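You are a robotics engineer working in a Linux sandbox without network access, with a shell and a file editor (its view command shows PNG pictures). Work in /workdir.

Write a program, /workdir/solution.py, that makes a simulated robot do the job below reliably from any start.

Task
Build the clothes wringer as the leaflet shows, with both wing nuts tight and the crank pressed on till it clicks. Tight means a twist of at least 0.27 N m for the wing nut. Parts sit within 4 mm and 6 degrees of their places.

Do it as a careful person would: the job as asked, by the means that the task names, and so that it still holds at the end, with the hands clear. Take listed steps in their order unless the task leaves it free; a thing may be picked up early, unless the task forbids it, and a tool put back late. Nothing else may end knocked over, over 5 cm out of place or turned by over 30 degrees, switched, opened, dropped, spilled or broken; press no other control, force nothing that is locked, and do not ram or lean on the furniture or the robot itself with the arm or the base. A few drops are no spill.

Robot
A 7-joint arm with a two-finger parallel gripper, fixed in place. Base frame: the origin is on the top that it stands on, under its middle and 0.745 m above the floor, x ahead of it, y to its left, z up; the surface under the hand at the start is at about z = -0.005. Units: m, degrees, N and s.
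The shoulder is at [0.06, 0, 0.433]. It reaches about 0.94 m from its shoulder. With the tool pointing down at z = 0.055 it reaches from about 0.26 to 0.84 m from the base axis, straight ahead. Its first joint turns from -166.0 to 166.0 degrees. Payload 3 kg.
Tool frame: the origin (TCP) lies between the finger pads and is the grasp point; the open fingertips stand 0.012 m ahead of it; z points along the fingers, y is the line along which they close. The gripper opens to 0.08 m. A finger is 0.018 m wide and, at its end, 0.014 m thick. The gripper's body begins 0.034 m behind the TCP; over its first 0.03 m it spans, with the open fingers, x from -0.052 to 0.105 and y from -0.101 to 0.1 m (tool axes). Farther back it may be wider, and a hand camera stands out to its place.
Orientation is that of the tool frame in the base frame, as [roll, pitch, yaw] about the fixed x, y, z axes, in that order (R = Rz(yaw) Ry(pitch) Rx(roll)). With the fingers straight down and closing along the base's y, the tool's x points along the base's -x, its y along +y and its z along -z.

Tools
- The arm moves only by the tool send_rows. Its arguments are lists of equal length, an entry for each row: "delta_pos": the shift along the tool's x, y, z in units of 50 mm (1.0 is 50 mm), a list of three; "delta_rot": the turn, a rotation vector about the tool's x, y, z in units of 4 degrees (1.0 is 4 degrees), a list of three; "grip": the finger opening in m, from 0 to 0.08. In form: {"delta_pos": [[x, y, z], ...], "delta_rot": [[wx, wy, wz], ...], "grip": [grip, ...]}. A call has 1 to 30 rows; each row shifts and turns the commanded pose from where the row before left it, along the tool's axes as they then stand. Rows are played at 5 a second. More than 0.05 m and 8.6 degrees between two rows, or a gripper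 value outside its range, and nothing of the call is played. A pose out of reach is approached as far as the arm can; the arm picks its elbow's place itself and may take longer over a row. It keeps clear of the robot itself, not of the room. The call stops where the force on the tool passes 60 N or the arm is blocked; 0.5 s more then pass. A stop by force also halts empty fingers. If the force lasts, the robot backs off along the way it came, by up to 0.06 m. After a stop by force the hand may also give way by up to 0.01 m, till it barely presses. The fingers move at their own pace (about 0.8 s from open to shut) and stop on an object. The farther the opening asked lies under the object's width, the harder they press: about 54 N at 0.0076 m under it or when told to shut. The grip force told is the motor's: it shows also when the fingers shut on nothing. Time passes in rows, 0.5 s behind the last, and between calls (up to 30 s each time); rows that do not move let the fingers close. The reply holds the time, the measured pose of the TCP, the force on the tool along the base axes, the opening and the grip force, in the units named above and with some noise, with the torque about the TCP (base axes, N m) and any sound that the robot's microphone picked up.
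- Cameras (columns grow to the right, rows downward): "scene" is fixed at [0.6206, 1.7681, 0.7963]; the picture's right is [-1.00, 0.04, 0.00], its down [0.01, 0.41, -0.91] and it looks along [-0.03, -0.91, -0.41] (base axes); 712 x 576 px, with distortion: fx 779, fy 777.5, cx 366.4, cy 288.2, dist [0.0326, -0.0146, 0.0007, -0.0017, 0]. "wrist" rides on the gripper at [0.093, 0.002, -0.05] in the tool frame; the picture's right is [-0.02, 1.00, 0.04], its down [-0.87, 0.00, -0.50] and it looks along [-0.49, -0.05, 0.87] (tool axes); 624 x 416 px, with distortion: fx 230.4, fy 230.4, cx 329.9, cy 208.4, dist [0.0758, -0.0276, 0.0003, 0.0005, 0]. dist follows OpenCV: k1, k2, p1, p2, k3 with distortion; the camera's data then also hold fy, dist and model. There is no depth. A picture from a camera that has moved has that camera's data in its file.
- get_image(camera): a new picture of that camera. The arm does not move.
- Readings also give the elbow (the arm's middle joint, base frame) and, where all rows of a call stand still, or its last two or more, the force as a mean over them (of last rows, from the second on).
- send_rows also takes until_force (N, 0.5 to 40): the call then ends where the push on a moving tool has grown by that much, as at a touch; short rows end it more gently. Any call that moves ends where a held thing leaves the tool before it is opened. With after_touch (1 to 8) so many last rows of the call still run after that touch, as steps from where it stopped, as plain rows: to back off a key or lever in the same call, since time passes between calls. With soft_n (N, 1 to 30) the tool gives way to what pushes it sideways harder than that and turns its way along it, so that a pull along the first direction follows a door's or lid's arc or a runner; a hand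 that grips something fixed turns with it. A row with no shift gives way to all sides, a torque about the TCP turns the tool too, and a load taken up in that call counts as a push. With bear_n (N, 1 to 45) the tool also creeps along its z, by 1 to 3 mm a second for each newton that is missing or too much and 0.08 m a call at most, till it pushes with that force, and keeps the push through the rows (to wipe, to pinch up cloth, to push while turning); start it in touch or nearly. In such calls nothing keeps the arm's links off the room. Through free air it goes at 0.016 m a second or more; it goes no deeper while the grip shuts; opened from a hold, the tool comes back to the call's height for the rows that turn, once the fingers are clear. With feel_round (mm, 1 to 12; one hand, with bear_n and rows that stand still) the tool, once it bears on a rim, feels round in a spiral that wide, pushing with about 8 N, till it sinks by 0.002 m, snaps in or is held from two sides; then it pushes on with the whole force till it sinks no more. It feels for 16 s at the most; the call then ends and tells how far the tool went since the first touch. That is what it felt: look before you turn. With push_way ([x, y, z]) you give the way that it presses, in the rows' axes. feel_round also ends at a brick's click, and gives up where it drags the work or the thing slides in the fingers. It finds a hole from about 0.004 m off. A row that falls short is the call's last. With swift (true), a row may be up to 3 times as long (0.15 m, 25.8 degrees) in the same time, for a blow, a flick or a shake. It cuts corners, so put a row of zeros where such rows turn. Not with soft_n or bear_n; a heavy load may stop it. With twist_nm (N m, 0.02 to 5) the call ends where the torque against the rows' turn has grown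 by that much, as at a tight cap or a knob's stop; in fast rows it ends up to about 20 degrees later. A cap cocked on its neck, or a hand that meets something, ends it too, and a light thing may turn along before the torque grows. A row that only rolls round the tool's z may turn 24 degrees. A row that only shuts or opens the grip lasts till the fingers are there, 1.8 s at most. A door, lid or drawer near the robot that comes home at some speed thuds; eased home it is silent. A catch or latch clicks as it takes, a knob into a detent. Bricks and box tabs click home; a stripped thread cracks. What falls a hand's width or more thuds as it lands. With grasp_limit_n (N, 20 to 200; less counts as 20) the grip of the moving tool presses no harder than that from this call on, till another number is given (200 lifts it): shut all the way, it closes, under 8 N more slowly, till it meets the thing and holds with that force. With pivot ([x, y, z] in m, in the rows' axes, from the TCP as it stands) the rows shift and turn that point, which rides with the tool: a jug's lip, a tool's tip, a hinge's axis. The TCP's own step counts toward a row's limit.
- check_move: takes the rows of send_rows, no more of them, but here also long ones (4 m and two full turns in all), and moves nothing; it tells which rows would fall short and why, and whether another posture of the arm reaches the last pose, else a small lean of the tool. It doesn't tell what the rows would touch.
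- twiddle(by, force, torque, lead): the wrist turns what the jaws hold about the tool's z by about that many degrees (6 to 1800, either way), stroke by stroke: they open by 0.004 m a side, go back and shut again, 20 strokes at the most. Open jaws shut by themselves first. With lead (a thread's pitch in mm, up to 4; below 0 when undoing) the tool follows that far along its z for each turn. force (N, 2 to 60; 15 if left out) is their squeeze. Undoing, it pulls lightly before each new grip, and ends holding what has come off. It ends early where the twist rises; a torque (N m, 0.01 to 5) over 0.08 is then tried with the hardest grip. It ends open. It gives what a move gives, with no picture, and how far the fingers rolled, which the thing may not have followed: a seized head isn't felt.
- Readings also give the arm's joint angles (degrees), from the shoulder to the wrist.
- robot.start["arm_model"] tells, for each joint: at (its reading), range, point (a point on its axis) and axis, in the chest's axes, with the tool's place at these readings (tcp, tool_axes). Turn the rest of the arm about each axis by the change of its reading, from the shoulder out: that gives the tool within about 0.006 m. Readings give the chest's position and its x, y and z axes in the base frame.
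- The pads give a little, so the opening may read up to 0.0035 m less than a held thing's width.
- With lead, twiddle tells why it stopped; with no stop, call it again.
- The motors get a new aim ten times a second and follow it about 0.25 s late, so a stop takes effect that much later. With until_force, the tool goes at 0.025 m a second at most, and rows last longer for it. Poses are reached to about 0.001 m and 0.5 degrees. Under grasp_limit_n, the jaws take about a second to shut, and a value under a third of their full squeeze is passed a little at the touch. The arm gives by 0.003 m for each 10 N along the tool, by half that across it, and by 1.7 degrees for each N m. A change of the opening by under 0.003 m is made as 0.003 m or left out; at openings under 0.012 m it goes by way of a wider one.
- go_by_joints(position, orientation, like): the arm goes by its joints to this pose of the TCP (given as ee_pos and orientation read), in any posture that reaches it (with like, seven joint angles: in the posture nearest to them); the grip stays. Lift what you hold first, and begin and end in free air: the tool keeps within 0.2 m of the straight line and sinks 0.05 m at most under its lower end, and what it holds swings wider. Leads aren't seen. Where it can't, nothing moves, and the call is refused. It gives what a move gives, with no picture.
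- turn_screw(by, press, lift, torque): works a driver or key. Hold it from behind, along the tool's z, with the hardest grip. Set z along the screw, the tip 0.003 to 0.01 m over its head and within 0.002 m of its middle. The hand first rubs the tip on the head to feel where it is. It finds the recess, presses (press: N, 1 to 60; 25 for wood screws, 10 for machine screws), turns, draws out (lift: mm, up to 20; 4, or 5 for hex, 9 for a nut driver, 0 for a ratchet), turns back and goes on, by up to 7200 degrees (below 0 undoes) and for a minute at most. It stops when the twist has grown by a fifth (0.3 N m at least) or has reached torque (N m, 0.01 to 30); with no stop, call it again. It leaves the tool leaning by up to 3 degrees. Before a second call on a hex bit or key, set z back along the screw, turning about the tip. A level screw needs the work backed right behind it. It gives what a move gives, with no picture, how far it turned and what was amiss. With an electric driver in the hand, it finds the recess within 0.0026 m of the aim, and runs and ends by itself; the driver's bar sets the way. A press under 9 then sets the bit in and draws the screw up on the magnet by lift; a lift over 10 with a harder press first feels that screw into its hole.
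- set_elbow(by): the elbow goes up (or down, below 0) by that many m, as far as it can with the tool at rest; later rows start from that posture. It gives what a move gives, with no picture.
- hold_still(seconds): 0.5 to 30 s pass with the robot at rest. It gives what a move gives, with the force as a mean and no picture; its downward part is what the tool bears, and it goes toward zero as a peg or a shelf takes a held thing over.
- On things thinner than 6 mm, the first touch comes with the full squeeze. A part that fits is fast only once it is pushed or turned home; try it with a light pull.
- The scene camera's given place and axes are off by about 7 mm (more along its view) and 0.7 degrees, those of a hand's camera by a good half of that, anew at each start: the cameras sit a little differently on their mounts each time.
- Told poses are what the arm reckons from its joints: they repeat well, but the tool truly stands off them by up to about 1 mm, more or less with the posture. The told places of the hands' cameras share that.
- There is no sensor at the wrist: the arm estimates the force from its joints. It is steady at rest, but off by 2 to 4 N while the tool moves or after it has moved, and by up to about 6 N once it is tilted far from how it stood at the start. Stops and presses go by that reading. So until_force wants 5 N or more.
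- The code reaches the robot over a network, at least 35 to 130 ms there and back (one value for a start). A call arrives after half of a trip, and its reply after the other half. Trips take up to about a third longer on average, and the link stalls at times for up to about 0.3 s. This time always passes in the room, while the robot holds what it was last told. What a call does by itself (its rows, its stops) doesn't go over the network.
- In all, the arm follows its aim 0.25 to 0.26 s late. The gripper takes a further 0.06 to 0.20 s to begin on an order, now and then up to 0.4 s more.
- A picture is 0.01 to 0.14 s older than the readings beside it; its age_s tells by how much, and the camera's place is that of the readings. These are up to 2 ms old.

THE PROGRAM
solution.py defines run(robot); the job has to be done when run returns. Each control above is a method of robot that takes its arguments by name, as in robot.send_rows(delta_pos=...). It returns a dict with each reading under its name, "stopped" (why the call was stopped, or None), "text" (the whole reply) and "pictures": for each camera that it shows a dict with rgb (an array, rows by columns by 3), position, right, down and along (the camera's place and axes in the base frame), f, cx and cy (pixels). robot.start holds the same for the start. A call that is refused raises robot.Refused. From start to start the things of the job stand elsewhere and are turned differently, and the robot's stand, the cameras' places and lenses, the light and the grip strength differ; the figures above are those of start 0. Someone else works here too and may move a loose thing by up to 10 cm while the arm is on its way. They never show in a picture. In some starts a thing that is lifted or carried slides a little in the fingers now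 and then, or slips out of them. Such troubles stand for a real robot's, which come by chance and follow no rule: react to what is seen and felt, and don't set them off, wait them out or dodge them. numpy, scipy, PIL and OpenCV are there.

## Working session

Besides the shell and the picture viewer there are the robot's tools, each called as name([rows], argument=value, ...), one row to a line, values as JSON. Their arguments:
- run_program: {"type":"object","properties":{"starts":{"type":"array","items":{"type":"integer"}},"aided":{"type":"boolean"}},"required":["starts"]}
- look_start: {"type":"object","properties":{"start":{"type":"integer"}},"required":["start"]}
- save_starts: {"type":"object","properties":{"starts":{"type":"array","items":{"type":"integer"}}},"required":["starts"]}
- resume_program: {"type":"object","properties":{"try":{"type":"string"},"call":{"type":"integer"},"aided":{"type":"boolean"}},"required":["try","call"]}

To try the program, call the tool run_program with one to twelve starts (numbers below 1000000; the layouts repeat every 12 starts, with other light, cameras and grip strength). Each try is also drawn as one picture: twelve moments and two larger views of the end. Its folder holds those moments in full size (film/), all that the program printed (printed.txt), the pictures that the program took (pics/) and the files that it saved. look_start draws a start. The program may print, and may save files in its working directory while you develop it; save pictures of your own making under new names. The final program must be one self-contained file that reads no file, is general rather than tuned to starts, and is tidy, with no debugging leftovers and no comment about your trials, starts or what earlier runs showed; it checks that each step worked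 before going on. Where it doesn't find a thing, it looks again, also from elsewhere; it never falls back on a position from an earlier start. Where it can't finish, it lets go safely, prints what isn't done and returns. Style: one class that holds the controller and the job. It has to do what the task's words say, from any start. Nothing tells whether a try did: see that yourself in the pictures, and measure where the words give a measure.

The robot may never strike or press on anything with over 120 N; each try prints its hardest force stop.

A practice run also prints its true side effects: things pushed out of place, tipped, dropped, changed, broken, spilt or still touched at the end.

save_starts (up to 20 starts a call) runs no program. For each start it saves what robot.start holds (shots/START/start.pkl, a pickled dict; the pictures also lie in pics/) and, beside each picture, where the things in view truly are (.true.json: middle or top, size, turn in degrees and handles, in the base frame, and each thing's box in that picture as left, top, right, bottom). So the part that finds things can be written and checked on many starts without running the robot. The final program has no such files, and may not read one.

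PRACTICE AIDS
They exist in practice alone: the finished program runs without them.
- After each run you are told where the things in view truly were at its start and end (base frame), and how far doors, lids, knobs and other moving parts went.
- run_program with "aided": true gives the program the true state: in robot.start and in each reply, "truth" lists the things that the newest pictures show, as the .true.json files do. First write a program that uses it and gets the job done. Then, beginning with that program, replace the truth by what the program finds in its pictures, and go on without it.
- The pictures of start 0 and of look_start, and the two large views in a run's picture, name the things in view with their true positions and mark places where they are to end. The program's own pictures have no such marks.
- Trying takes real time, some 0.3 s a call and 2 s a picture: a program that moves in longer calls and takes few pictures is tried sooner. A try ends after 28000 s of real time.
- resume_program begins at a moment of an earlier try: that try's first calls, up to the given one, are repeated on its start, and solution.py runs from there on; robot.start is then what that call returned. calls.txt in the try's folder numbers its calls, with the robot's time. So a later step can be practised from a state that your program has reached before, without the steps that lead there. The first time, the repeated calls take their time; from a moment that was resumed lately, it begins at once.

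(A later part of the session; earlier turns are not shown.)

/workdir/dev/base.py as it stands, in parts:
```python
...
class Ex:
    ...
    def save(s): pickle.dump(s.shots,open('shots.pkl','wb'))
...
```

run_program(starts=[449,450,451,452,453,454,455,456,457,458,459,460], aided=false)

```text
start 449: the program ran to its end; ended at 1349 s after 688 calls; force stops 0; side effects: none; picture: runs/076_start449/film.png
truly, at the start (base frame, m): drip pan middle [0.746, 0.126, 0.016], turned -56.0 degrees; drive roller middle [0.789, -0.122, 0.028], turned -52.0 degrees; top roller middle [0.734, -0.067, 0.028], turned 128.0 degrees; top bar middle [0.805, -0.209, 0.027], turned 47.0 degrees; feed shelf middle [0.618, 0.288, 0.017], turned 144.0 degrees; bearing fork middle [0.497, 0.283, 0.035], turned 16.0 degrees; pressure block middle [0.405, 0.2, 0.018], turned 76.0 degrees; coil spring middle [0.305, 0.45, 0.007], turned 22.0 degrees; cloth guide middle [0.498, 0.374, 0.017], turned 35.0 degrees; steel washer middle [0.418, 0.404, 0.015], turned 114.0 degrees; bearing fork middle [0.417, 0.319, 0.035], turned -66.0 degrees; pressure block middle [0.576, 0.386, 0.018], turned 170.0 degrees; coil spring middle [0.333, 0.408, 0.007], turned -94.0 degrees; cloth guide middle [0.332, 0.23, 0.017], turned 146.0 degrees; steel washer middle [0.474, 0.453, 0.015], turned -47.0 degrees; wringer crank middle [0.595, 0.225, 0.015], turned 151.0 degrees
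truly, at the end (base frame, m): drip pan middle [0.571, 0.047, 0.027], turned 128.0 degrees; drive roller middle [0.567, 0.055, 0.064], turned 38.0 degrees; top roller middle [0.571, 0.047, 0.101], turned -142.0 degrees; top bar middle [0.571, 0.049, 0.157], turned 128.0 degrees; feed shelf middle [0.613, 0.08, 0.074], turned 128.0 degrees; bearing fork middle [0.509, 0.128, 0.077], turned 128.0 degrees; pressure block middle [0.634, -0.032, 0.119], turned 128.0 degrees; coil spring middle [0.508, 0.127, 0.132], turned -7.0 degrees; cloth guide middle [0.571, 0.132, 0.089], turned 29.0 degrees; steel washer middle [0.617, -0.045, 0.155], turned -163.0 degrees; bearing fork middle [0.634, -0.032, 0.077], turned -52.0 degrees; pressure block middle [0.509, 0.128, 0.119], turned 128.0 degrees; coil spring middle [0.635, -0.032, 0.132], turned -152.0 degrees; cloth guide middle [0.653, 0.029, 0.089], turned 125.0 degrees; steel washer middle [0.524, 0.141, 0.155], turned 37.0 degrees; wringer crank middle [0.479, 0.167, 0.046], turned 30.0 degrees
The wringer is built: both wing nuts are tight and the crank has clicked on.

start 450: the program ran to its end; ended at 1559 s after 789 calls; force stops 0; side effects: none; picture: runs/076_start450/film.png
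truly, at the start (base frame, m): drip pan middle [0.614, 0.277, 0.019], turned -30.0 degrees; drive roller middle [0.741, 0.07, 0.032], turned -33.0 degrees; top roller middle [0.671, 0.105, 0.032], turned -33.0 degrees; top bar middle [0.821, -0.039, 0.029], turned -105.0 degrees; feed shelf middle [0.421, 0.393, 0.021], turned -32.0 degrees; bearing fork middle [0.272, 0.286, 0.039], turned 98.0 degrees; pressure block middle [0.331, 0.556, 0.016], turned -180.0 degrees; coil spring middle [0.127, 0.451, 0.009], turned 1.0 degrees; cloth guide middle [0.205, 0.344, 0.02], turned 125.0 degrees; steel washer middle [0.203, 0.466, 0.018], turned -11.0 degrees; bearing fork middle [0.3, 0.332, 0.039], turned 71.0 degrees; pressure block middle [0.204, 0.238, 0.021], turned -110.0 degrees; coil spring middle [0.067, 0.343, 0.009], turned 157.0 degrees; cloth guide middle [0.29, 0.478, 0.02], turned 31.0 degrees; steel washer middle [0.241, 0.529, 0.018], turned 147.0 degrees; wringer crank middle [0.18, 0.546, 0.013], turned -172.0 degrees
truly, at the end (base frame, m): drip pan middle [0.472, 0.166, 0.031], turned -33.0 degrees; drive roller middle [0.465, 0.17, 0.069], turned 56.0 degrees; top roller middle [0.474, 0.165, 0.108], turned -124.0 degrees; top bar middle [0.471, 0.167, 0.166], turned -34.0 degrees; feed shelf middle [0.5, 0.211, 0.079], turned -33.0 degrees; bearing fork middle [0.56, 0.108, 0.082], turned 146.0 degrees; pressure block middle [0.383, 0.224, 0.126], turned 147.0 degrees; coil spring middle [0.383, 0.224, 0.14], turned -26.0 degrees; cloth guide middle [0.558, 0.174, 0.095], turned 93.0 degrees; steel washer middle [0.547, 0.09, 0.164], turned -101.0 degrees; bearing fork middle [0.383, 0.225, 0.082], turned 146.0 degrees; pressure block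 middle [0.56, 0.108, 0.126], turned 147.0 degrees; coil spring middle [0.56, 0.108, 0.14], turned 78.0 degrees; cloth guide middle [0.443, 0.249, 0.095], turned 20.0 degrees; steel washer middle [0.395, 0.242, 0.164], turned 119.0 degrees; wringer crank middle [0.341, 0.25, 0.051], turned -124.0 degrees
The wringer is built: both wing nuts are tight and the crank has clicked on.

start 451: the program ran to its end; ended at 1399 s after 723 calls; force stops 0; side effects: none; picture: runs/076_start451/film.png
truly, at the start (base frame, m): drip pan middle [0.501, -0.464, 0.017], turned -94.0 degrees; drive roller middle [0.365, -0.639, 0.029], turned 81.0 degrees; top roller middle [0.368, -0.564, 0.029], turned 81.0 degrees; top bar middle [0.279, -0.807, 0.018], turned 40.0 degrees; feed shelf middle [0.526, -0.255, 0.019], turned -98.0 degrees; bearing fork middle [0.234, -0.085, 0.01], turned 11.0 degrees; pressure block middle [0.438, -0.126, 0.019], turned 131.0 degrees; coil spring middle [0.399, 0.035, 0.008], turned -90.0 degrees; cloth guide middle [0.295, -0.139, 0.018], turned 64.0 degrees; steel washer middle [0.491, -0.02, 0.016], turned -113.0 degrees; bearing fork middle [0.33, -0.135, 0.037], turned 111.0 degrees; pressure block middle [0.43, -0.051, 0.019], turned -6.0 degrees; coil spring middle [0.479, 0.057, 0.008], turned -19.0 degrees; cloth guide middle [0.373, 0.013, 0.018], turned -91.0 degrees; steel washer middle [0.562, -0.031, 0.016], turned 75.0 degrees; wringer crank middle [0.604, -0.245, 0.012], turned 80.0 degrees
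truly, at the end (base frame, m): drip pan middle [0.344, -0.367, 0.029], turned -99.0 degrees; drive roller middle [0.346, -0.36, 0.065], turned -9.0 degrees; top roller middle [0.344, -0.369, 0.101], turned -9.0 degrees; top bar middle [0.345, -0.367, 0.156], turned -99.0 degrees; feed shelf middle [0.394, -0.376, 0.074], turned -99.0 degrees; bearing fork middle [0.328, -0.465, 0.077], turned -99.0 degrees; pressure block middle [0.36, -0.269, 0.119], turned 81.0 degrees; coil spring middle [0.328, -0.465, 0.132], turned -98.0 degrees; cloth guide middle [0.384, -0.44, 0.089], turned 23.0 degrees; steel washer middle [0.308, -0.462, 0.155], turned 160.0 degrees; bearing fork middle [0.36, -0.269, 0.077], turned 81.0 degrees; pressure block middle [0.328, -0.465, 0.119], turned 81.0 degrees; coil spring middle [0.36, -0.269, 0.132], turned -37.0 degrees; cloth guide middle [0.404, -0.312, 0.089], turned -103.0 degrees; steel washer middle [0.381, -0.272, 0.155], turned 47.0 degrees; wringer crank middle [0.368, -0.222, 0.047], turned -11.0 degrees
The wringer is built: both wing nuts are tight and the crank has clicked on.

start 452: the program ran to its end; ended at 1336 s after 683 calls; force stops 0; side effects: none; picture: runs/076_start452/film.png
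truly, at the start (base frame, m): drip pan middle [0.71, 0.178, 0.014], turned 134.0 degrees; drive roller middle [0.755, -0.067, 0.026], turned 130.0 degrees; top roller middle [0.699, -0.015, 0.026], turned 130.0 degrees; top bar middle [0.901, -0.091, 0.022], turned 25.0 degrees; feed shelf middle [0.587, 0.323, 0.015], turned 129.0 degrees; bearing fork middle [0.284, 0.328, 0.033], turned -8.0 degrees; pressure block middle [0.322, 0.22, 0.015], turned -176.0 degrees; coil spring middle [0.327, 0.418, 0.014], turned -29.0 degrees; cloth guide middle [0.567, 0.42, 0.005], turned 69.0 degrees; steel washer middle [0.364, 0.445, 0.012], turned 130.0 degrees; bearing fork middle [0.383, 0.259, 0.033], turned 106.0 degrees; pressure block middle [0.444, 0.339, 0.015], turned 156.0 degrees; coil spring middle [0.266, 0.469, 0.004], turned 166.0 degrees; cloth guide middle [0.432, 0.444, 0.015], turned -35.0 degrees; steel washer middle [0.417, 0.493, 0.012], turned -40.0 degrees; wringer crank middle [0.506, 0.298, 0.035], turned 130.0 degrees
truly, at the end (base frame, m): drip pan middle [0.533, 0.098, 0.025], turned 129.0 degrees; drive roller middle [0.527, 0.103, 0.061], turned 40.0 degrees; top roller middle [0.534, 0.097, 0.098], turned -140.0 degrees; top bar middle [0.533, 0.099, 0.154], turned 130.0 degrees; feed shelf middle [0.573, 0.13, 0.071], turned 130.0 degrees; bearing fork middle [0.468, 0.176, 0.074], turned 130.0 degrees; pressure block middle [0.597, 0.02, 0.116], turned 130.0 degrees; coil spring middle [0.597, 0.02, 0.129], turned -47.0 degrees; cloth guide middle [0.615, 0.08, 0.087], turned 92.0 degrees; steel washer middle [0.582, 0.007, 0.153], turned -133.0 degrees; bearing fork middle [0.598, 0.021, 0.074], turned -50.0 degrees; pressure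 block middle [0.467, 0.175, 0.116], turned 130.0 degrees; coil spring middle [0.467, 0.176, 0.129], turned 145.0 degrees; cloth guide middle [0.53, 0.181, 0.087], turned -51.0 degrees; steel washer middle [0.484, 0.189, 0.153], turned -135.0 degrees; wringer crank middle [0.436, 0.212, 0.044], turned 37.0 degrees
The wringer is built: both wing nuts are tight and the crank has clicked on.

start 453: the program ran to its end; ended at 1248 s after 634 calls; force stops 0; side effects: none; picture: runs/076_start453/film.png
truly, at the start (base frame, m): drip pan middle [0.636, 0.405, 0.02], turned -33.0 degrees; drive roller middle [0.759, 0.176, 0.033], turned -33.0 degrees; top roller middle [0.686, 0.211, 0.033], turned 147.0 degrees; top bar middle [0.877, 0.068, 0.024], turned -69.0 degrees; feed shelf middle [0.446, 0.498, 0.022], turned -36.0 degrees; bearing fork middle [0.279, 0.471, 0.04], turned 154.0 degrees; pressure block middle [0.335, 0.427, 0.022], turned -93.0 degrees; coil spring middle [0.151, 0.484, 0.02], turned 63.0 degrees; cloth guide middle [0.355, 0.654, 0.011], turned 150.0 degrees; steel washer middle [0.214, 0.558, 0.019], turned -37.0 degrees; bearing fork middle [0.121, 0.403, 0.04], turned -83.0 degrees; pressure block middle [0.227, 0.365, 0.022], turned -29.0 degrees; coil spring middle [0.163, 0.513, 0.02], turned -41.0 degrees; cloth guide middle [0.293, 0.365, 0.021], turned -175.0 degrees; steel washer middle [0.248, 0.624, 0.019], turned 169.0 degrees; wringer crank middle [0.398, 0.459, 0.042], turned 147.0 degrees
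truly, at the end (base frame, m): drip pan middle [0.488, 0.268, 0.032], turned 147.0 degrees; drive roller middle [0.482, 0.272, 0.07], turned 58.0 degrees; top roller middle [0.489, 0.266, 0.108], turned -122.0 degrees; top bar middle [0.486, 0.268, 0.166], turned 148.0 degrees; feed shelf middle [0.515, 0.313, 0.08], turned -33.0 degrees; bearing fork middle [0.399, 0.324, 0.083], turned -32.0 degrees; pressure block middle [0.577, 0.211, 0.127], turned 148.0 degrees; coil spring middle [0.399, 0.324, 0.14], turned -124.0 degrees; cloth guide middle [0.573, 0.276, 0.096], turned 4.0 degrees; steel washer middle [0.565, 0.194, 0.165], turned -126.0 degrees; bearing fork middle [0.577, 0.212, 0.083], turned -32.0 degrees; pressure block middle [0.399, 0.324, 0.127], turned 147.0 degrees; coil spring middle [0.577, 0.212, 0.14], turned -82.0 degrees; cloth guide middle [0.459, 0.35, 0.096], turned 148.0 degrees; steel washer middle [0.409, 0.343, 0.165], turned -100.0 degrees; wringer crank middle [0.357, 0.351, 0.051], turned -120.0 degrees
The wringer is built: both wing nuts are tight and the crank has clicked on.

start 454: the program ran to its end; ended at 1472 s after 710 calls; force stops 0; side effects: none; picture: runs/076_start454/film.png
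truly, at the start (base frame, m): drip pan middle [0.685, 0.152, 0.014], turned -45.0 degrees; drive roller middle [0.748, -0.07, 0.026], turned -47.0 degrees; top roller middle [0.69, -0.021, 0.026], turned -47.0 degrees; top bar middle [0.834, -0.201, 0.019], turned 167.0 degrees; feed shelf middle [0.54, 0.324, 0.015], turned -47.0 degrees; bearing fork middle [0.465, 0.44, 0.033], turned 76.0 degrees; pressure block middle [0.37, 0.404, 0.015], turned -70.0 degrees; coil spring middle [0.148, 0.377, 0.004], turned 17.0 degrees; cloth guide middle [0.423, 0.387, 0.014], turned 53.0 degrees; steel washer middle [0.33, 0.425, 0.012], turned 133.0 degrees; bearing fork middle [0.211, 0.285, 0.033], turned -50.0 degrees; pressure block middle [0.316, 0.301, 0.015], turned -151.0 degrees; coil spring middle [0.243, 0.468, 0.004], turned -148.0 degrees; cloth guide middle [0.402, 0.321, 0.014], turned 97.0 degrees; steel washer middle [0.38, 0.473, 0.012], turned 153.0 degrees; wringer crank middle [0.487, 0.253, 0.012], turned 60.0 degrees
truly, at the end (base frame, m): drip pan middle [0.516, 0.082, 0.025], turned -47.0 degrees; drive roller middle [0.511, 0.089, 0.062], turned 43.0 degrees; top roller middle [0.516, 0.082, 0.099], turned 43.0 degrees; top bar middle [0.516, 0.084, 0.155], turned -48.0 degrees; feed shelf middle [0.554, 0.119, 0.072], turned -47.0 degrees; bearing fork middle [0.447, 0.158, 0.075], turned -47.0 degrees; pressure block middle [0.447, 0.158, 0.117], turned 132.0 degrees; cloth guide middle [0.599, 0.07, 0.087], turned 29.0 degrees; steel washer middle [0.57, -0.006, 0.154], turned 28.0 degrees; bearing fork middle [0.586, 0.008, 0.075], turned -47.0 degrees; pressure block middle [0.585, 0.008, 0.117], turned 133.0 degrees; coil spring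 middle [0.447, 0.158, 0.13], turned -170.0 degrees; cloth guide middle [0.509, 0.168, 0.087], turned 92.0 degrees; steel washer middle [0.462, 0.173, 0.154], turned -114.0 degrees; wringer crank middle [0.414, 0.195, 0.044], turned 42.0 degrees; wing nut middle [0.462, 0.173, 0.166], turned -3.0 degrees
The wringer is built: both wing nuts are tight and the crank has clicked on.

start 455: the program ran to its end; ended at 1365 s after 714 calls; force stops 0; side effects: none; picture: runs/076_start455/film.png
truly, at the start (base frame, m): drip pan middle [0.691, 0.351, 0.017], turned -18.0 degrees; drive roller middle [0.796, 0.12, 0.029], turned -35.0 degrees; top roller middle [0.728, 0.155, 0.029], turned -35.0 degrees; top bar middle [0.886, 0.004, 0.022], turned -133.0 degrees; feed shelf middle [0.504, 0.447, 0.019], turned -40.0 degrees; bearing fork middle [0.322, 0.477, 0.037], turned 162.0 degrees; pressure block middle [0.2, 0.31, 0.013], turned -90.0 degrees; coil spring middle [0.223, 0.502, 0.008], turned 10.0 degrees; cloth guide middle [0.337, 0.313, 0.018], turned 137.0 degrees; steel washer middle [0.285, 0.513, 0.016], turned 156.0 degrees; bearing fork middle [0.358, 0.402, 0.037], turned -73.0 degrees; pressure block middle [0.45, 0.576, 0.01], turned -88.0 degrees; coil spring middle [0.187, 0.523, 0.008], turned -81.0 degrees; cloth guide middle [0.388, 0.449, 0.018], turned 70.0 degrees; steel washer middle [0.324, 0.577, 0.016], turned 151.0 degrees; wringer crank middle [0.556, 0.487, 0.013], turned -25.0 degrees
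truly, at the end (base frame, m): drip pan middle [0.537, 0.22, 0.028], turned 145.0 degrees; drive roller middle [0.531, 0.224, 0.065], turned 55.0 degrees; top roller middle [0.539, 0.219, 0.102], turned -125.0 degrees; top bar middle [0.537, 0.219, 0.159], turned 145.0 degrees; feed shelf middle [0.566, 0.262, 0.075], turned -35.0 degrees; bearing fork middle [0.454, 0.278, 0.078], turned -35.0 degrees; pressure block middle [0.621, 0.161, 0.12], turned 145.0 degrees; coil spring middle [0.621, 0.161, 0.134], turned -73.0 degrees; cloth guide middle [0.621, 0.224, 0.091], turned 78.0 degrees; steel washer middle [0.609, 0.144, 0.157], turned -102.0 degrees; bearing fork middle [0.621, 0.162, 0.078], turned -35.0 degrees; pressure block middle [0.454, 0.277, 0.12], turned 145.0 degrees; coil spring middle [0.455, 0.277, 0.134], turned -84.0 degrees; cloth guide middle [0.512, 0.3, 0.091], turned 66.0 degrees; steel washer middle [0.465, 0.295, 0.157], turned -124.0 degrees; wringer crank middle [0.413, 0.305, 0.047], turned 53.0 degrees
The wringer is built: both wing nuts are tight and the crank has clicked on.

start 456: the program ran to its end; ended at 1321 s after 672 calls; force stops 0; side effects: none; picture: runs/076_start456/film.png
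truly, at the start (base frame, m): drip pan middle [0.707, 0.144, 0.015], turned 120.0 degrees; drive roller middle [0.678, -0.04, 0.027], turned -55.0 degrees; top roller middle [0.73, -0.097, 0.027], turned -55.0 degrees; top bar middle [0.868, -0.185, 0.017], turned 43.0 degrees; feed shelf middle [0.58, 0.323, 0.016], turned -60.0 degrees; bearing fork middle [0.291, 0.291, 0.035], turned -57.0 degrees; pressure block middle [0.297, 0.206, 0.011], turned 23.0 degrees; coil spring middle [0.249, 0.446, 0.005], turned 77.0 degrees; cloth guide middle [0.535, 0.442, 0.016], turned 93.0 degrees; steel washer middle [0.375, 0.459, 0.014], turned -73.0 degrees; bearing fork middle [0.237, 0.334, 0.035], turned -123.0 degrees; pressure block middle [0.353, 0.33, 0.017], turned 44.0 degrees; coil spring middle [0.303, 0.425, 0.015], turned -110.0 degrees; cloth guide middle [0.415, 0.338, 0.016], turned 105.0 degrees; steel washer middle [0.439, 0.496, 0.014], turned -51.0 degrees; wringer crank middle [0.538, 0.262, 0.014], turned -54.0 degrees
truly, at the end (base frame, m): drip pan middle [0.519, 0.089, 0.026], turned 125.0 degrees; drive roller middle [0.515, 0.095, 0.064], turned 35.0 degrees; top roller middle [0.52, 0.088, 0.102], turned 35.0 degrees; top bar middle [0.519, 0.089, 0.158], turned 125.0 degrees; feed shelf middle [0.562, 0.119, 0.074], turned -55.0 degrees; bearing fork middle [0.46, 0.173, 0.077], turned 125.0 degrees; pressure block middle [0.578, 0.004, 0.12], turned -55.0 degrees; coil spring middle [0.46, 0.173, 0.133], turned 44.0 degrees; cloth guide middle [0.524, 0.174, 0.09], turned 89.0 degrees; steel washer middle [0.561, -0.008, 0.157], turned 19.0 degrees; bearing fork middle [0.578, 0.004, 0.077], turned 125.0 degrees; pressure block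 middle [0.46, 0.173, 0.12], turned -55.0 degrees; coil spring middle [0.579, 0.004, 0.133], turned 159.0 degrees; cloth guide middle [0.601, 0.064, 0.09], turned 76.0 degrees; steel washer middle [0.477, 0.186, 0.157], turned 49.0 degrees; wringer crank middle [0.431, 0.213, 0.046], turned -144.0 degrees
The wringer is built: both wing nuts are tight and the crank has clicked on.

start 457: the program ran to its end; ended at 1213 s after 620 calls; force stops 0; side effects: none; picture: runs/076_start457/film.png
truly, at the start (base frame, m): drip pan middle [0.791, 0.096, 0.017], turned 123.0 degrees; drive roller middle [0.809, -0.142, 0.029], turned -49.0 degrees; top roller middle [0.753, -0.092, 0.029], turned -49.0 degrees; top bar middle [0.884, -0.198, 0.028], turned -148.0 degrees; feed shelf middle [0.609, 0.251, 0.019], turned -68.0 degrees; bearing fork middle [0.351, 0.234, 0.036], turned -90.0 degrees; pressure block middle [0.437, 0.164, 0.019], turned 44.0 degrees; coil spring middle [0.346, 0.379, 0.008], turned 106.0 degrees; cloth guide middle [0.483, 0.279, 0.018], turned 167.0 degrees; steel washer middle [0.41, 0.352, 0.016], turned 131.0 degrees; bearing fork middle [0.57, 0.385, 0.027], turned 77.0 degrees; pressure block middle [0.46, 0.232, 0.019], turned 0.0 degrees; coil spring middle [0.326, 0.418, 0.008], turned 64.0 degrees; cloth guide middle [0.637, 0.315, 0.007], turned 123.0 degrees; steel washer middle [0.461, 0.402, 0.016], turned -35.0 degrees; wringer crank middle [0.566, 0.184, 0.016], turned 18.0 degrees
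truly, at the end (base frame, m): drip pan middle [0.585, 0.013, 0.028], turned -49.0 degrees; drive roller middle [0.58, 0.019, 0.064], turned 41.0 degrees; top roller middle [0.585, 0.014, 0.101], turned 41.0 degrees; top bar middle [0.585, 0.014, 0.156], turned -49.0 degrees; feed shelf middle [0.623, 0.047, 0.074], turned -49.0 degrees; bearing fork middle [0.651, -0.062, 0.077], turned -49.0 degrees; pressure block middle [0.651, -0.062, 0.119], turned 131.0 degrees; cloth guide middle [0.58, 0.096, 0.089], turned 173.0 degrees; steel washer middle [0.636, -0.076, 0.155], turned 32.0 degrees; bearing fork middle [0.52, 0.088, 0.077], turned -49.0 degrees; pressure block middle [0.52, 0.088, 0.119], turned -49.0 degrees; coil spring middle [0.521, 0.089, 0.131], turned 42.0 degrees; cloth guide middle [0.666, -0.001, 0.089], turned 33.0 degrees; steel washer middle [0.534, 0.102, 0.155], turned 63.0 degrees; wringer crank middle [0.487, 0.124, 0.047], turned -139.0 degrees; wing nut middle [0.636, -0.075, 0.166], turned -92.0 degrees
The wringer is built: both wing nuts are tight and the crank has clicked on.

start 458: the program ran to its end; ended at 1369 s after 707 calls; force stops 0; side effects: none; picture: runs/076_start458/film.png
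truly, at the start (base frame, m): drip pan middle [0.697, 0.041, 0.012], turned -57.0 degrees; drive roller middle [0.723, -0.204, 0.024], turned -57.0 degrees; top roller middle [0.673, -0.144, 0.024], turned -57.0 degrees; top bar middle [0.782, -0.351, 0.012], turned 33.0 degrees; feed shelf middle [0.583, 0.218, 0.013], turned -57.0 degrees; bearing fork middle [0.453, 0.283, 0.032], turned 17.0 degrees; pressure block middle [0.392, 0.217, 0.014], turned 90.0 degrees; coil spring middle [0.342, 0.333, 0.012], turned -67.0 degrees; cloth guide middle [0.44, 0.184, 0.013], turned -38.0 degrees; steel washer middle [0.383, 0.368, 0.01], turned -39.0 degrees; bearing fork middle [0.213, 0.218, 0.003], turned 178.0 degrees; pressure block middle [0.308, 0.199, 0.014], turned 63.0 degrees; coil spring middle [0.283, 0.316, 0.012], turned -168.0 degrees; cloth guide middle [0.532, 0.359, 0.013], turned -2.0 degrees; steel washer middle [0.45, 0.412, 0.01], turned 147.0 degrees; wringer crank middle [0.633, 0.268, 0.006], turned 113.0 degrees
truly, at the end (base frame, m): drip pan middle [0.516, -0.007, 0.023], turned -57.0 degrees; drive roller middle [0.511, -0.001, 0.061], turned 33.0 degrees; top roller middle [0.517, -0.007, 0.099], turned -147.0 degrees; top bar middle [0.518, -0.009, 0.157], turned 123.0 degrees; feed shelf middle [0.562, 0.02, 0.071], turned -57.0 degrees; bearing fork middle [0.46, 0.08, 0.074], turned 123.0 degrees; pressure block middle [0.46, 0.08, 0.117], turned 123.0 degrees; coil spring middle [0.46, 0.081, 0.131], turned -83.0 degrees; cloth guide middle [0.598, -0.036, 0.087], turned -136.0 degrees; steel washer middle [0.555, -0.108, 0.155], turned -137.0 degrees; bearing fork middle [0.573, -0.095, 0.074], turned 123.0 degrees; pressure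 block middle [0.573, -0.095, 0.117], turned 123.0 degrees; coil spring middle [0.573, -0.095, 0.131], turned 164.0 degrees; cloth guide middle [0.525, 0.077, 0.087], turned 3.0 degrees; steel washer middle [0.478, 0.091, 0.155], turned 56.0 degrees; wringer crank middle [0.431, 0.122, 0.043], turned -147.0 degrees
The wringer is built: both wing nuts are tight and the crank has clicked on.

start 459: the program ran to its end; ended at 1377 s after 722 calls; force stops 0; side effects: none; picture: runs/076_start459/film.png
truly, at the start (base frame, m): drip pan middle [0.624, 0.22, 0.011], turned -44.0 degrees; drive roller middle [0.71, -0.005, 0.024], turned 137.0 degrees; top roller middle [0.647, 0.04, 0.024], turned 137.0 degrees; top bar middle [0.867, -0.046, 0.015], turned -124.0 degrees; feed shelf middle [0.469, 0.383, 0.013], turned -32.0 degrees; bearing fork middle [0.328, 0.325, 0.031], turned 83.0 degrees; pressure block middle [0.227, 0.255, 0.013], turned 176.0 degrees; coil spring middle [0.179, 0.47, 0.001], turned -172.0 degrees; cloth guide middle [0.151, 0.297, 0.012], turned -6.0 degrees; steel washer middle [0.24, 0.461, 0.01], turned -51.0 degrees; bearing fork middle [0.303, 0.265, 0.031], turned -58.0 degrees; pressure block middle [0.368, 0.376, 0.013], turned 48.0 degrees; coil spring middle [0.131, 0.454, 0.001], turned 1.0 degrees; cloth guide middle [0.166, 0.341, 0.012], turned 123.0 degrees; steel washer middle [0.296, 0.52, 0.01], turned -59.0 degrees; wringer crank middle [0.464, 0.293, 0.01], turned 54.0 degrees
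truly, at the end (base frame, m): drip pan middle [0.462, 0.133, 0.023], turned -43.0 degrees; drive roller middle [0.456, 0.138, 0.06], turned 48.0 degrees; top roller middle [0.463, 0.13, 0.098], turned 47.0 degrees; top bar middle [0.462, 0.133, 0.156], turned -43.0 degrees; feed shelf middle [0.497, 0.171, 0.07], turned -43.0 degrees; bearing fork middle [0.385, 0.203, 0.074], turned -43.0 degrees; pressure block middle [0.538, 0.061, 0.117], turned 137.0 degrees; coil spring middle [0.385, 0.204, 0.13], turned 138.0 degrees; cloth guide middle [0.447, 0.217, 0.086], turned -36.0 degrees; steel washer middle [0.524, 0.046, 0.154], turned -148.0 degrees; bearing fork middle [0.538, 0.061, 0.074], turned 137.0 degrees; pressure block middle [0.385, 0.203, 0.117], turned -43.0 degrees; cloth guide middle [0.547, 0.125, 0.086], turned 56.0 degrees; steel washer middle [0.4, 0.219, 0.154], turned -92.0 degrees; wringer crank middle [0.348, 0.237, 0.042], turned 45.0 degrees; wing nut middle [0.523, 0.046, 0.166], turned -111.0 degrees
The wringer is built: both wing nuts are tight and the crank has clicked on.

start 460: the program ran to its end; ended at 1165 s after 516 calls; force stops 0; side effects: none; picture: runs/076_start460/film.png
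truly, at the start (base frame, m): drip pan middle [0.624, 0.358, 0.011], turned -34.0 degrees; drive roller middle [0.744, 0.156, 0.024], turned -35.0 degrees; top roller middle [0.673, 0.193, 0.024], turned -35.0 degrees; top bar middle [0.866, 0.081, 0.017], turned 63.0 degrees; feed shelf middle [0.424, 0.504, 0.013], turned 148.0 degrees; bearing fork middle [0.19, 0.342, 0.032], turned -45.0 degrees; pressure block middle [0.314, 0.453, 0.013], turned 85.0 degrees; coil spring middle [0.126, 0.531, 0.001], turned 87.0 degrees; cloth guide middle [0.328, 0.509, 0.012], turned 125.0 degrees; steel washer middle [0.203, 0.573, 0.01], turned 146.0 degrees; bearing fork middle [0.201, 0.417, 0.032], turned 38.0 degrees; pressure block middle [0.374, 0.608, 0.013], turned -74.0 degrees; coil spring middle [0.174, 0.527, 0.011], turned -114.0 degrees; cloth guide middle [0.241, 0.392, 0.012], turned 71.0 degrees; steel washer middle [0.249, 0.642, 0.01], turned 143.0 degrees; wringer crank middle [0.388, 0.459, 0.034], turned 145.0 degrees
truly, at the end (base frame, m): drip pan middle [0.471, 0.262, 0.023], turned -35.0 degrees; drive roller middle [0.463, 0.269, 0.062], turned 55.0 degrees; top roller middle [0.469, 0.263, 0.101], turned 55.0 degrees; top bar middle [0.866, 0.081, 0.017], turned 63.0 degrees; feed shelf middle [0.424, 0.504, 0.013], turned 148.0 degrees; bearing fork middle [0.559, 0.2, 0.076], turned -35.0 degrees; pressure block middle [0.383, 0.323, 0.146], turned -35.0 degrees; coil spring middle [0.126, 0.531, 0.001], turned 87.0 degrees; cloth guide middle [0.328, 0.509, 0.012], turned 125.0 degrees; steel washer middle [0.203, 0.573, 0.01], turned 146.0 degrees; bearing fork middle [0.384, 0.323, 0.076], turned 145.0 degrees; pressure block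 middle [0.384, 0.323, 0.12], turned 145.0 degrees; coil spring middle [0.174, 0.527, 0.011], turned -114.0 degrees; cloth guide middle [0.241, 0.392, 0.012], turned 71.0 degrees; steel washer middle [0.249, 0.642, 0.01], turned 143.0 degrees; wringer crank middle [0.388, 0.459, 0.034], turned 145.0 degrees
Not done: still to be fitted are block, spring, spring, bar, washer, washer, nut, nut, shelf, guide, guide, crank
```

```bash
cd /workdir && cmp solution.py bak/solution_076.py && echo same; grep -c hold_still runs/076_start*/calls.txt; grep -il "leant\|thud" runs/076_start*/calls.txt runs/076_start*/printed.txt; grep -n hold_still runs/076_start460/calls.txt | cut -c1-120; timeout 40 python - <<'E'
from PIL import Image
import glob
ims=[]
for s in range(449,461):
    f=sorted(glob.glob(f'runs/076_start{s}/film/*'))
    im=Image.open(f'runs/076_start{s}/film.png').convert('RGB'); w,h=im.size
    ims.append(im.crop((0,int(h*0.58),w,h)).resize((760,int(760*h*0.42/w))))
W,H=ims[0].size
m=Image.new('RGB',(W*3,H*4))
for i,im in enumerate(ims): m.paste(im,((i%3)*W,(i//3)*H))
m.save('/tmp/ends076.png'); print(m.size)
E
```

```text
same
runs/076_start449/calls.txt:4
runs/076_start450/calls.txt:4
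runs/076_start451/calls.txt:1
runs/076_start452/calls.txt:0
runs/076_start453/calls.txt:0
runs/076_start454/calls.txt:3
runs/076_start455/calls.txt:1
runs/076_start456/calls.txt:0
runs/076_start457/calls.txt:0
runs/076_start458/calls.txt:0
runs/076_start459/calls.txt:0
runs/076_start460/calls.txt:0
(2280, 996)
```

View /tmp/ends076.png

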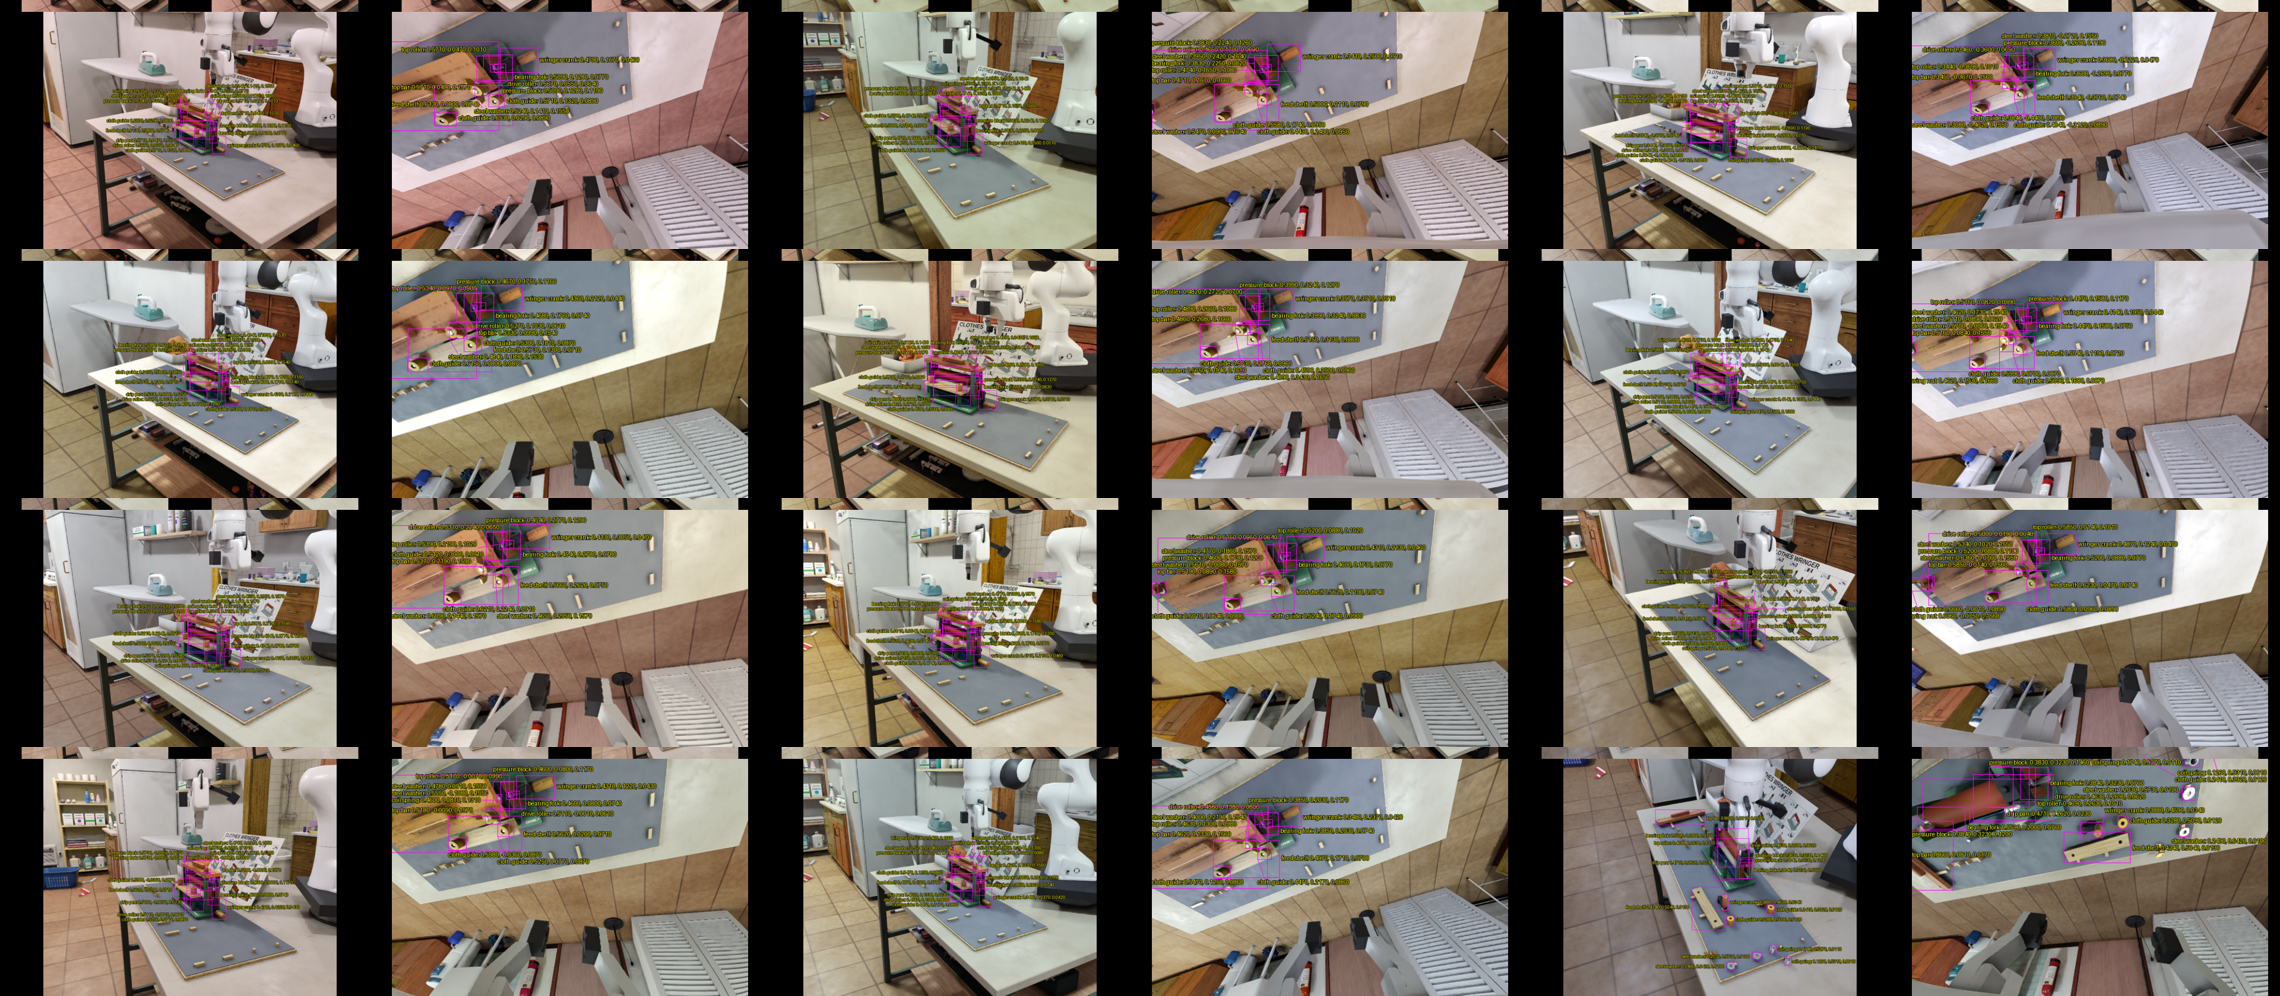

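View /workdir/runs/076_start460/film.png

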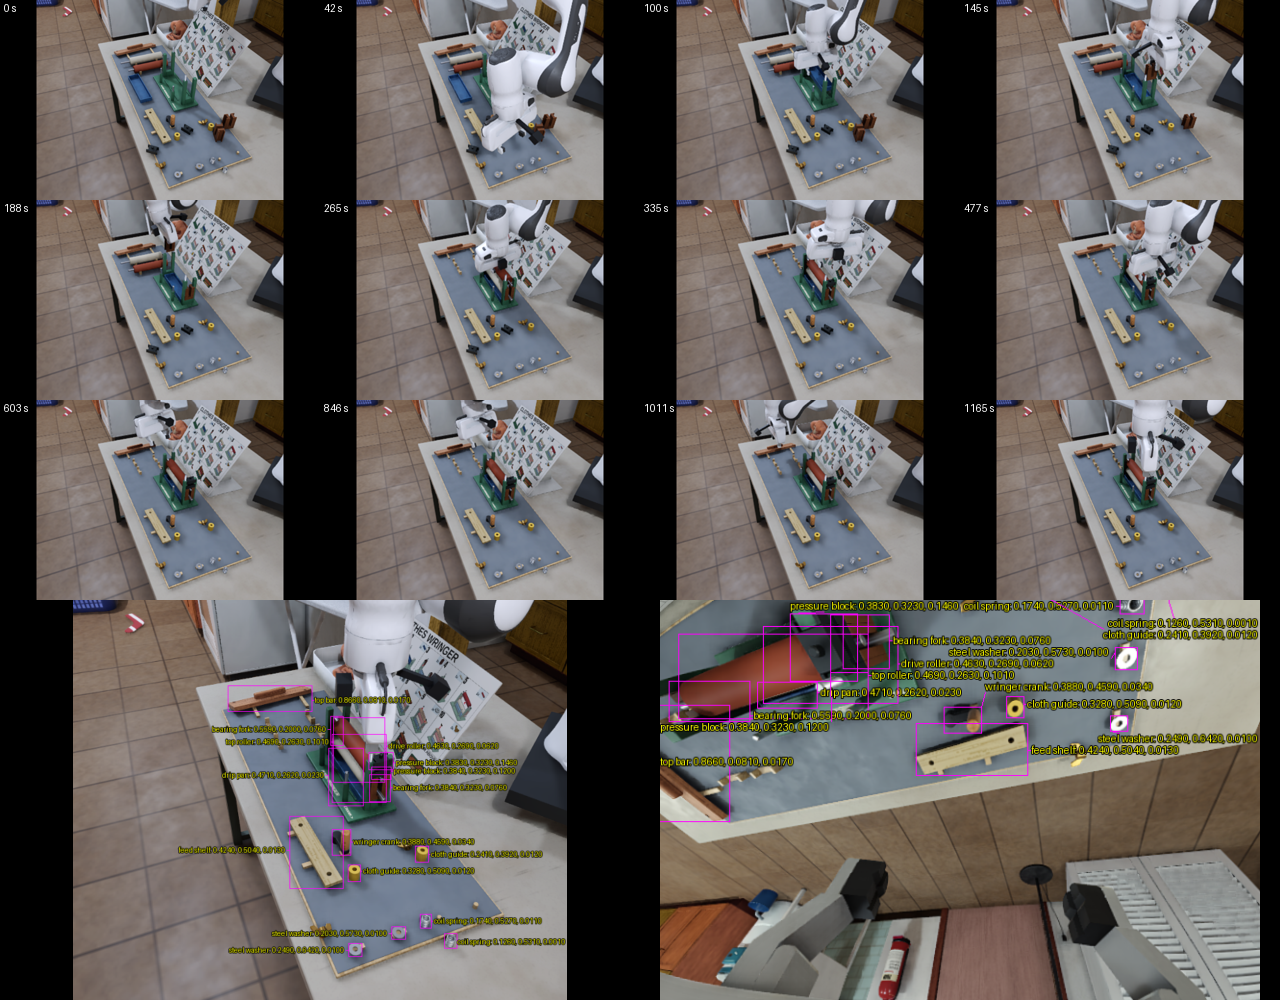

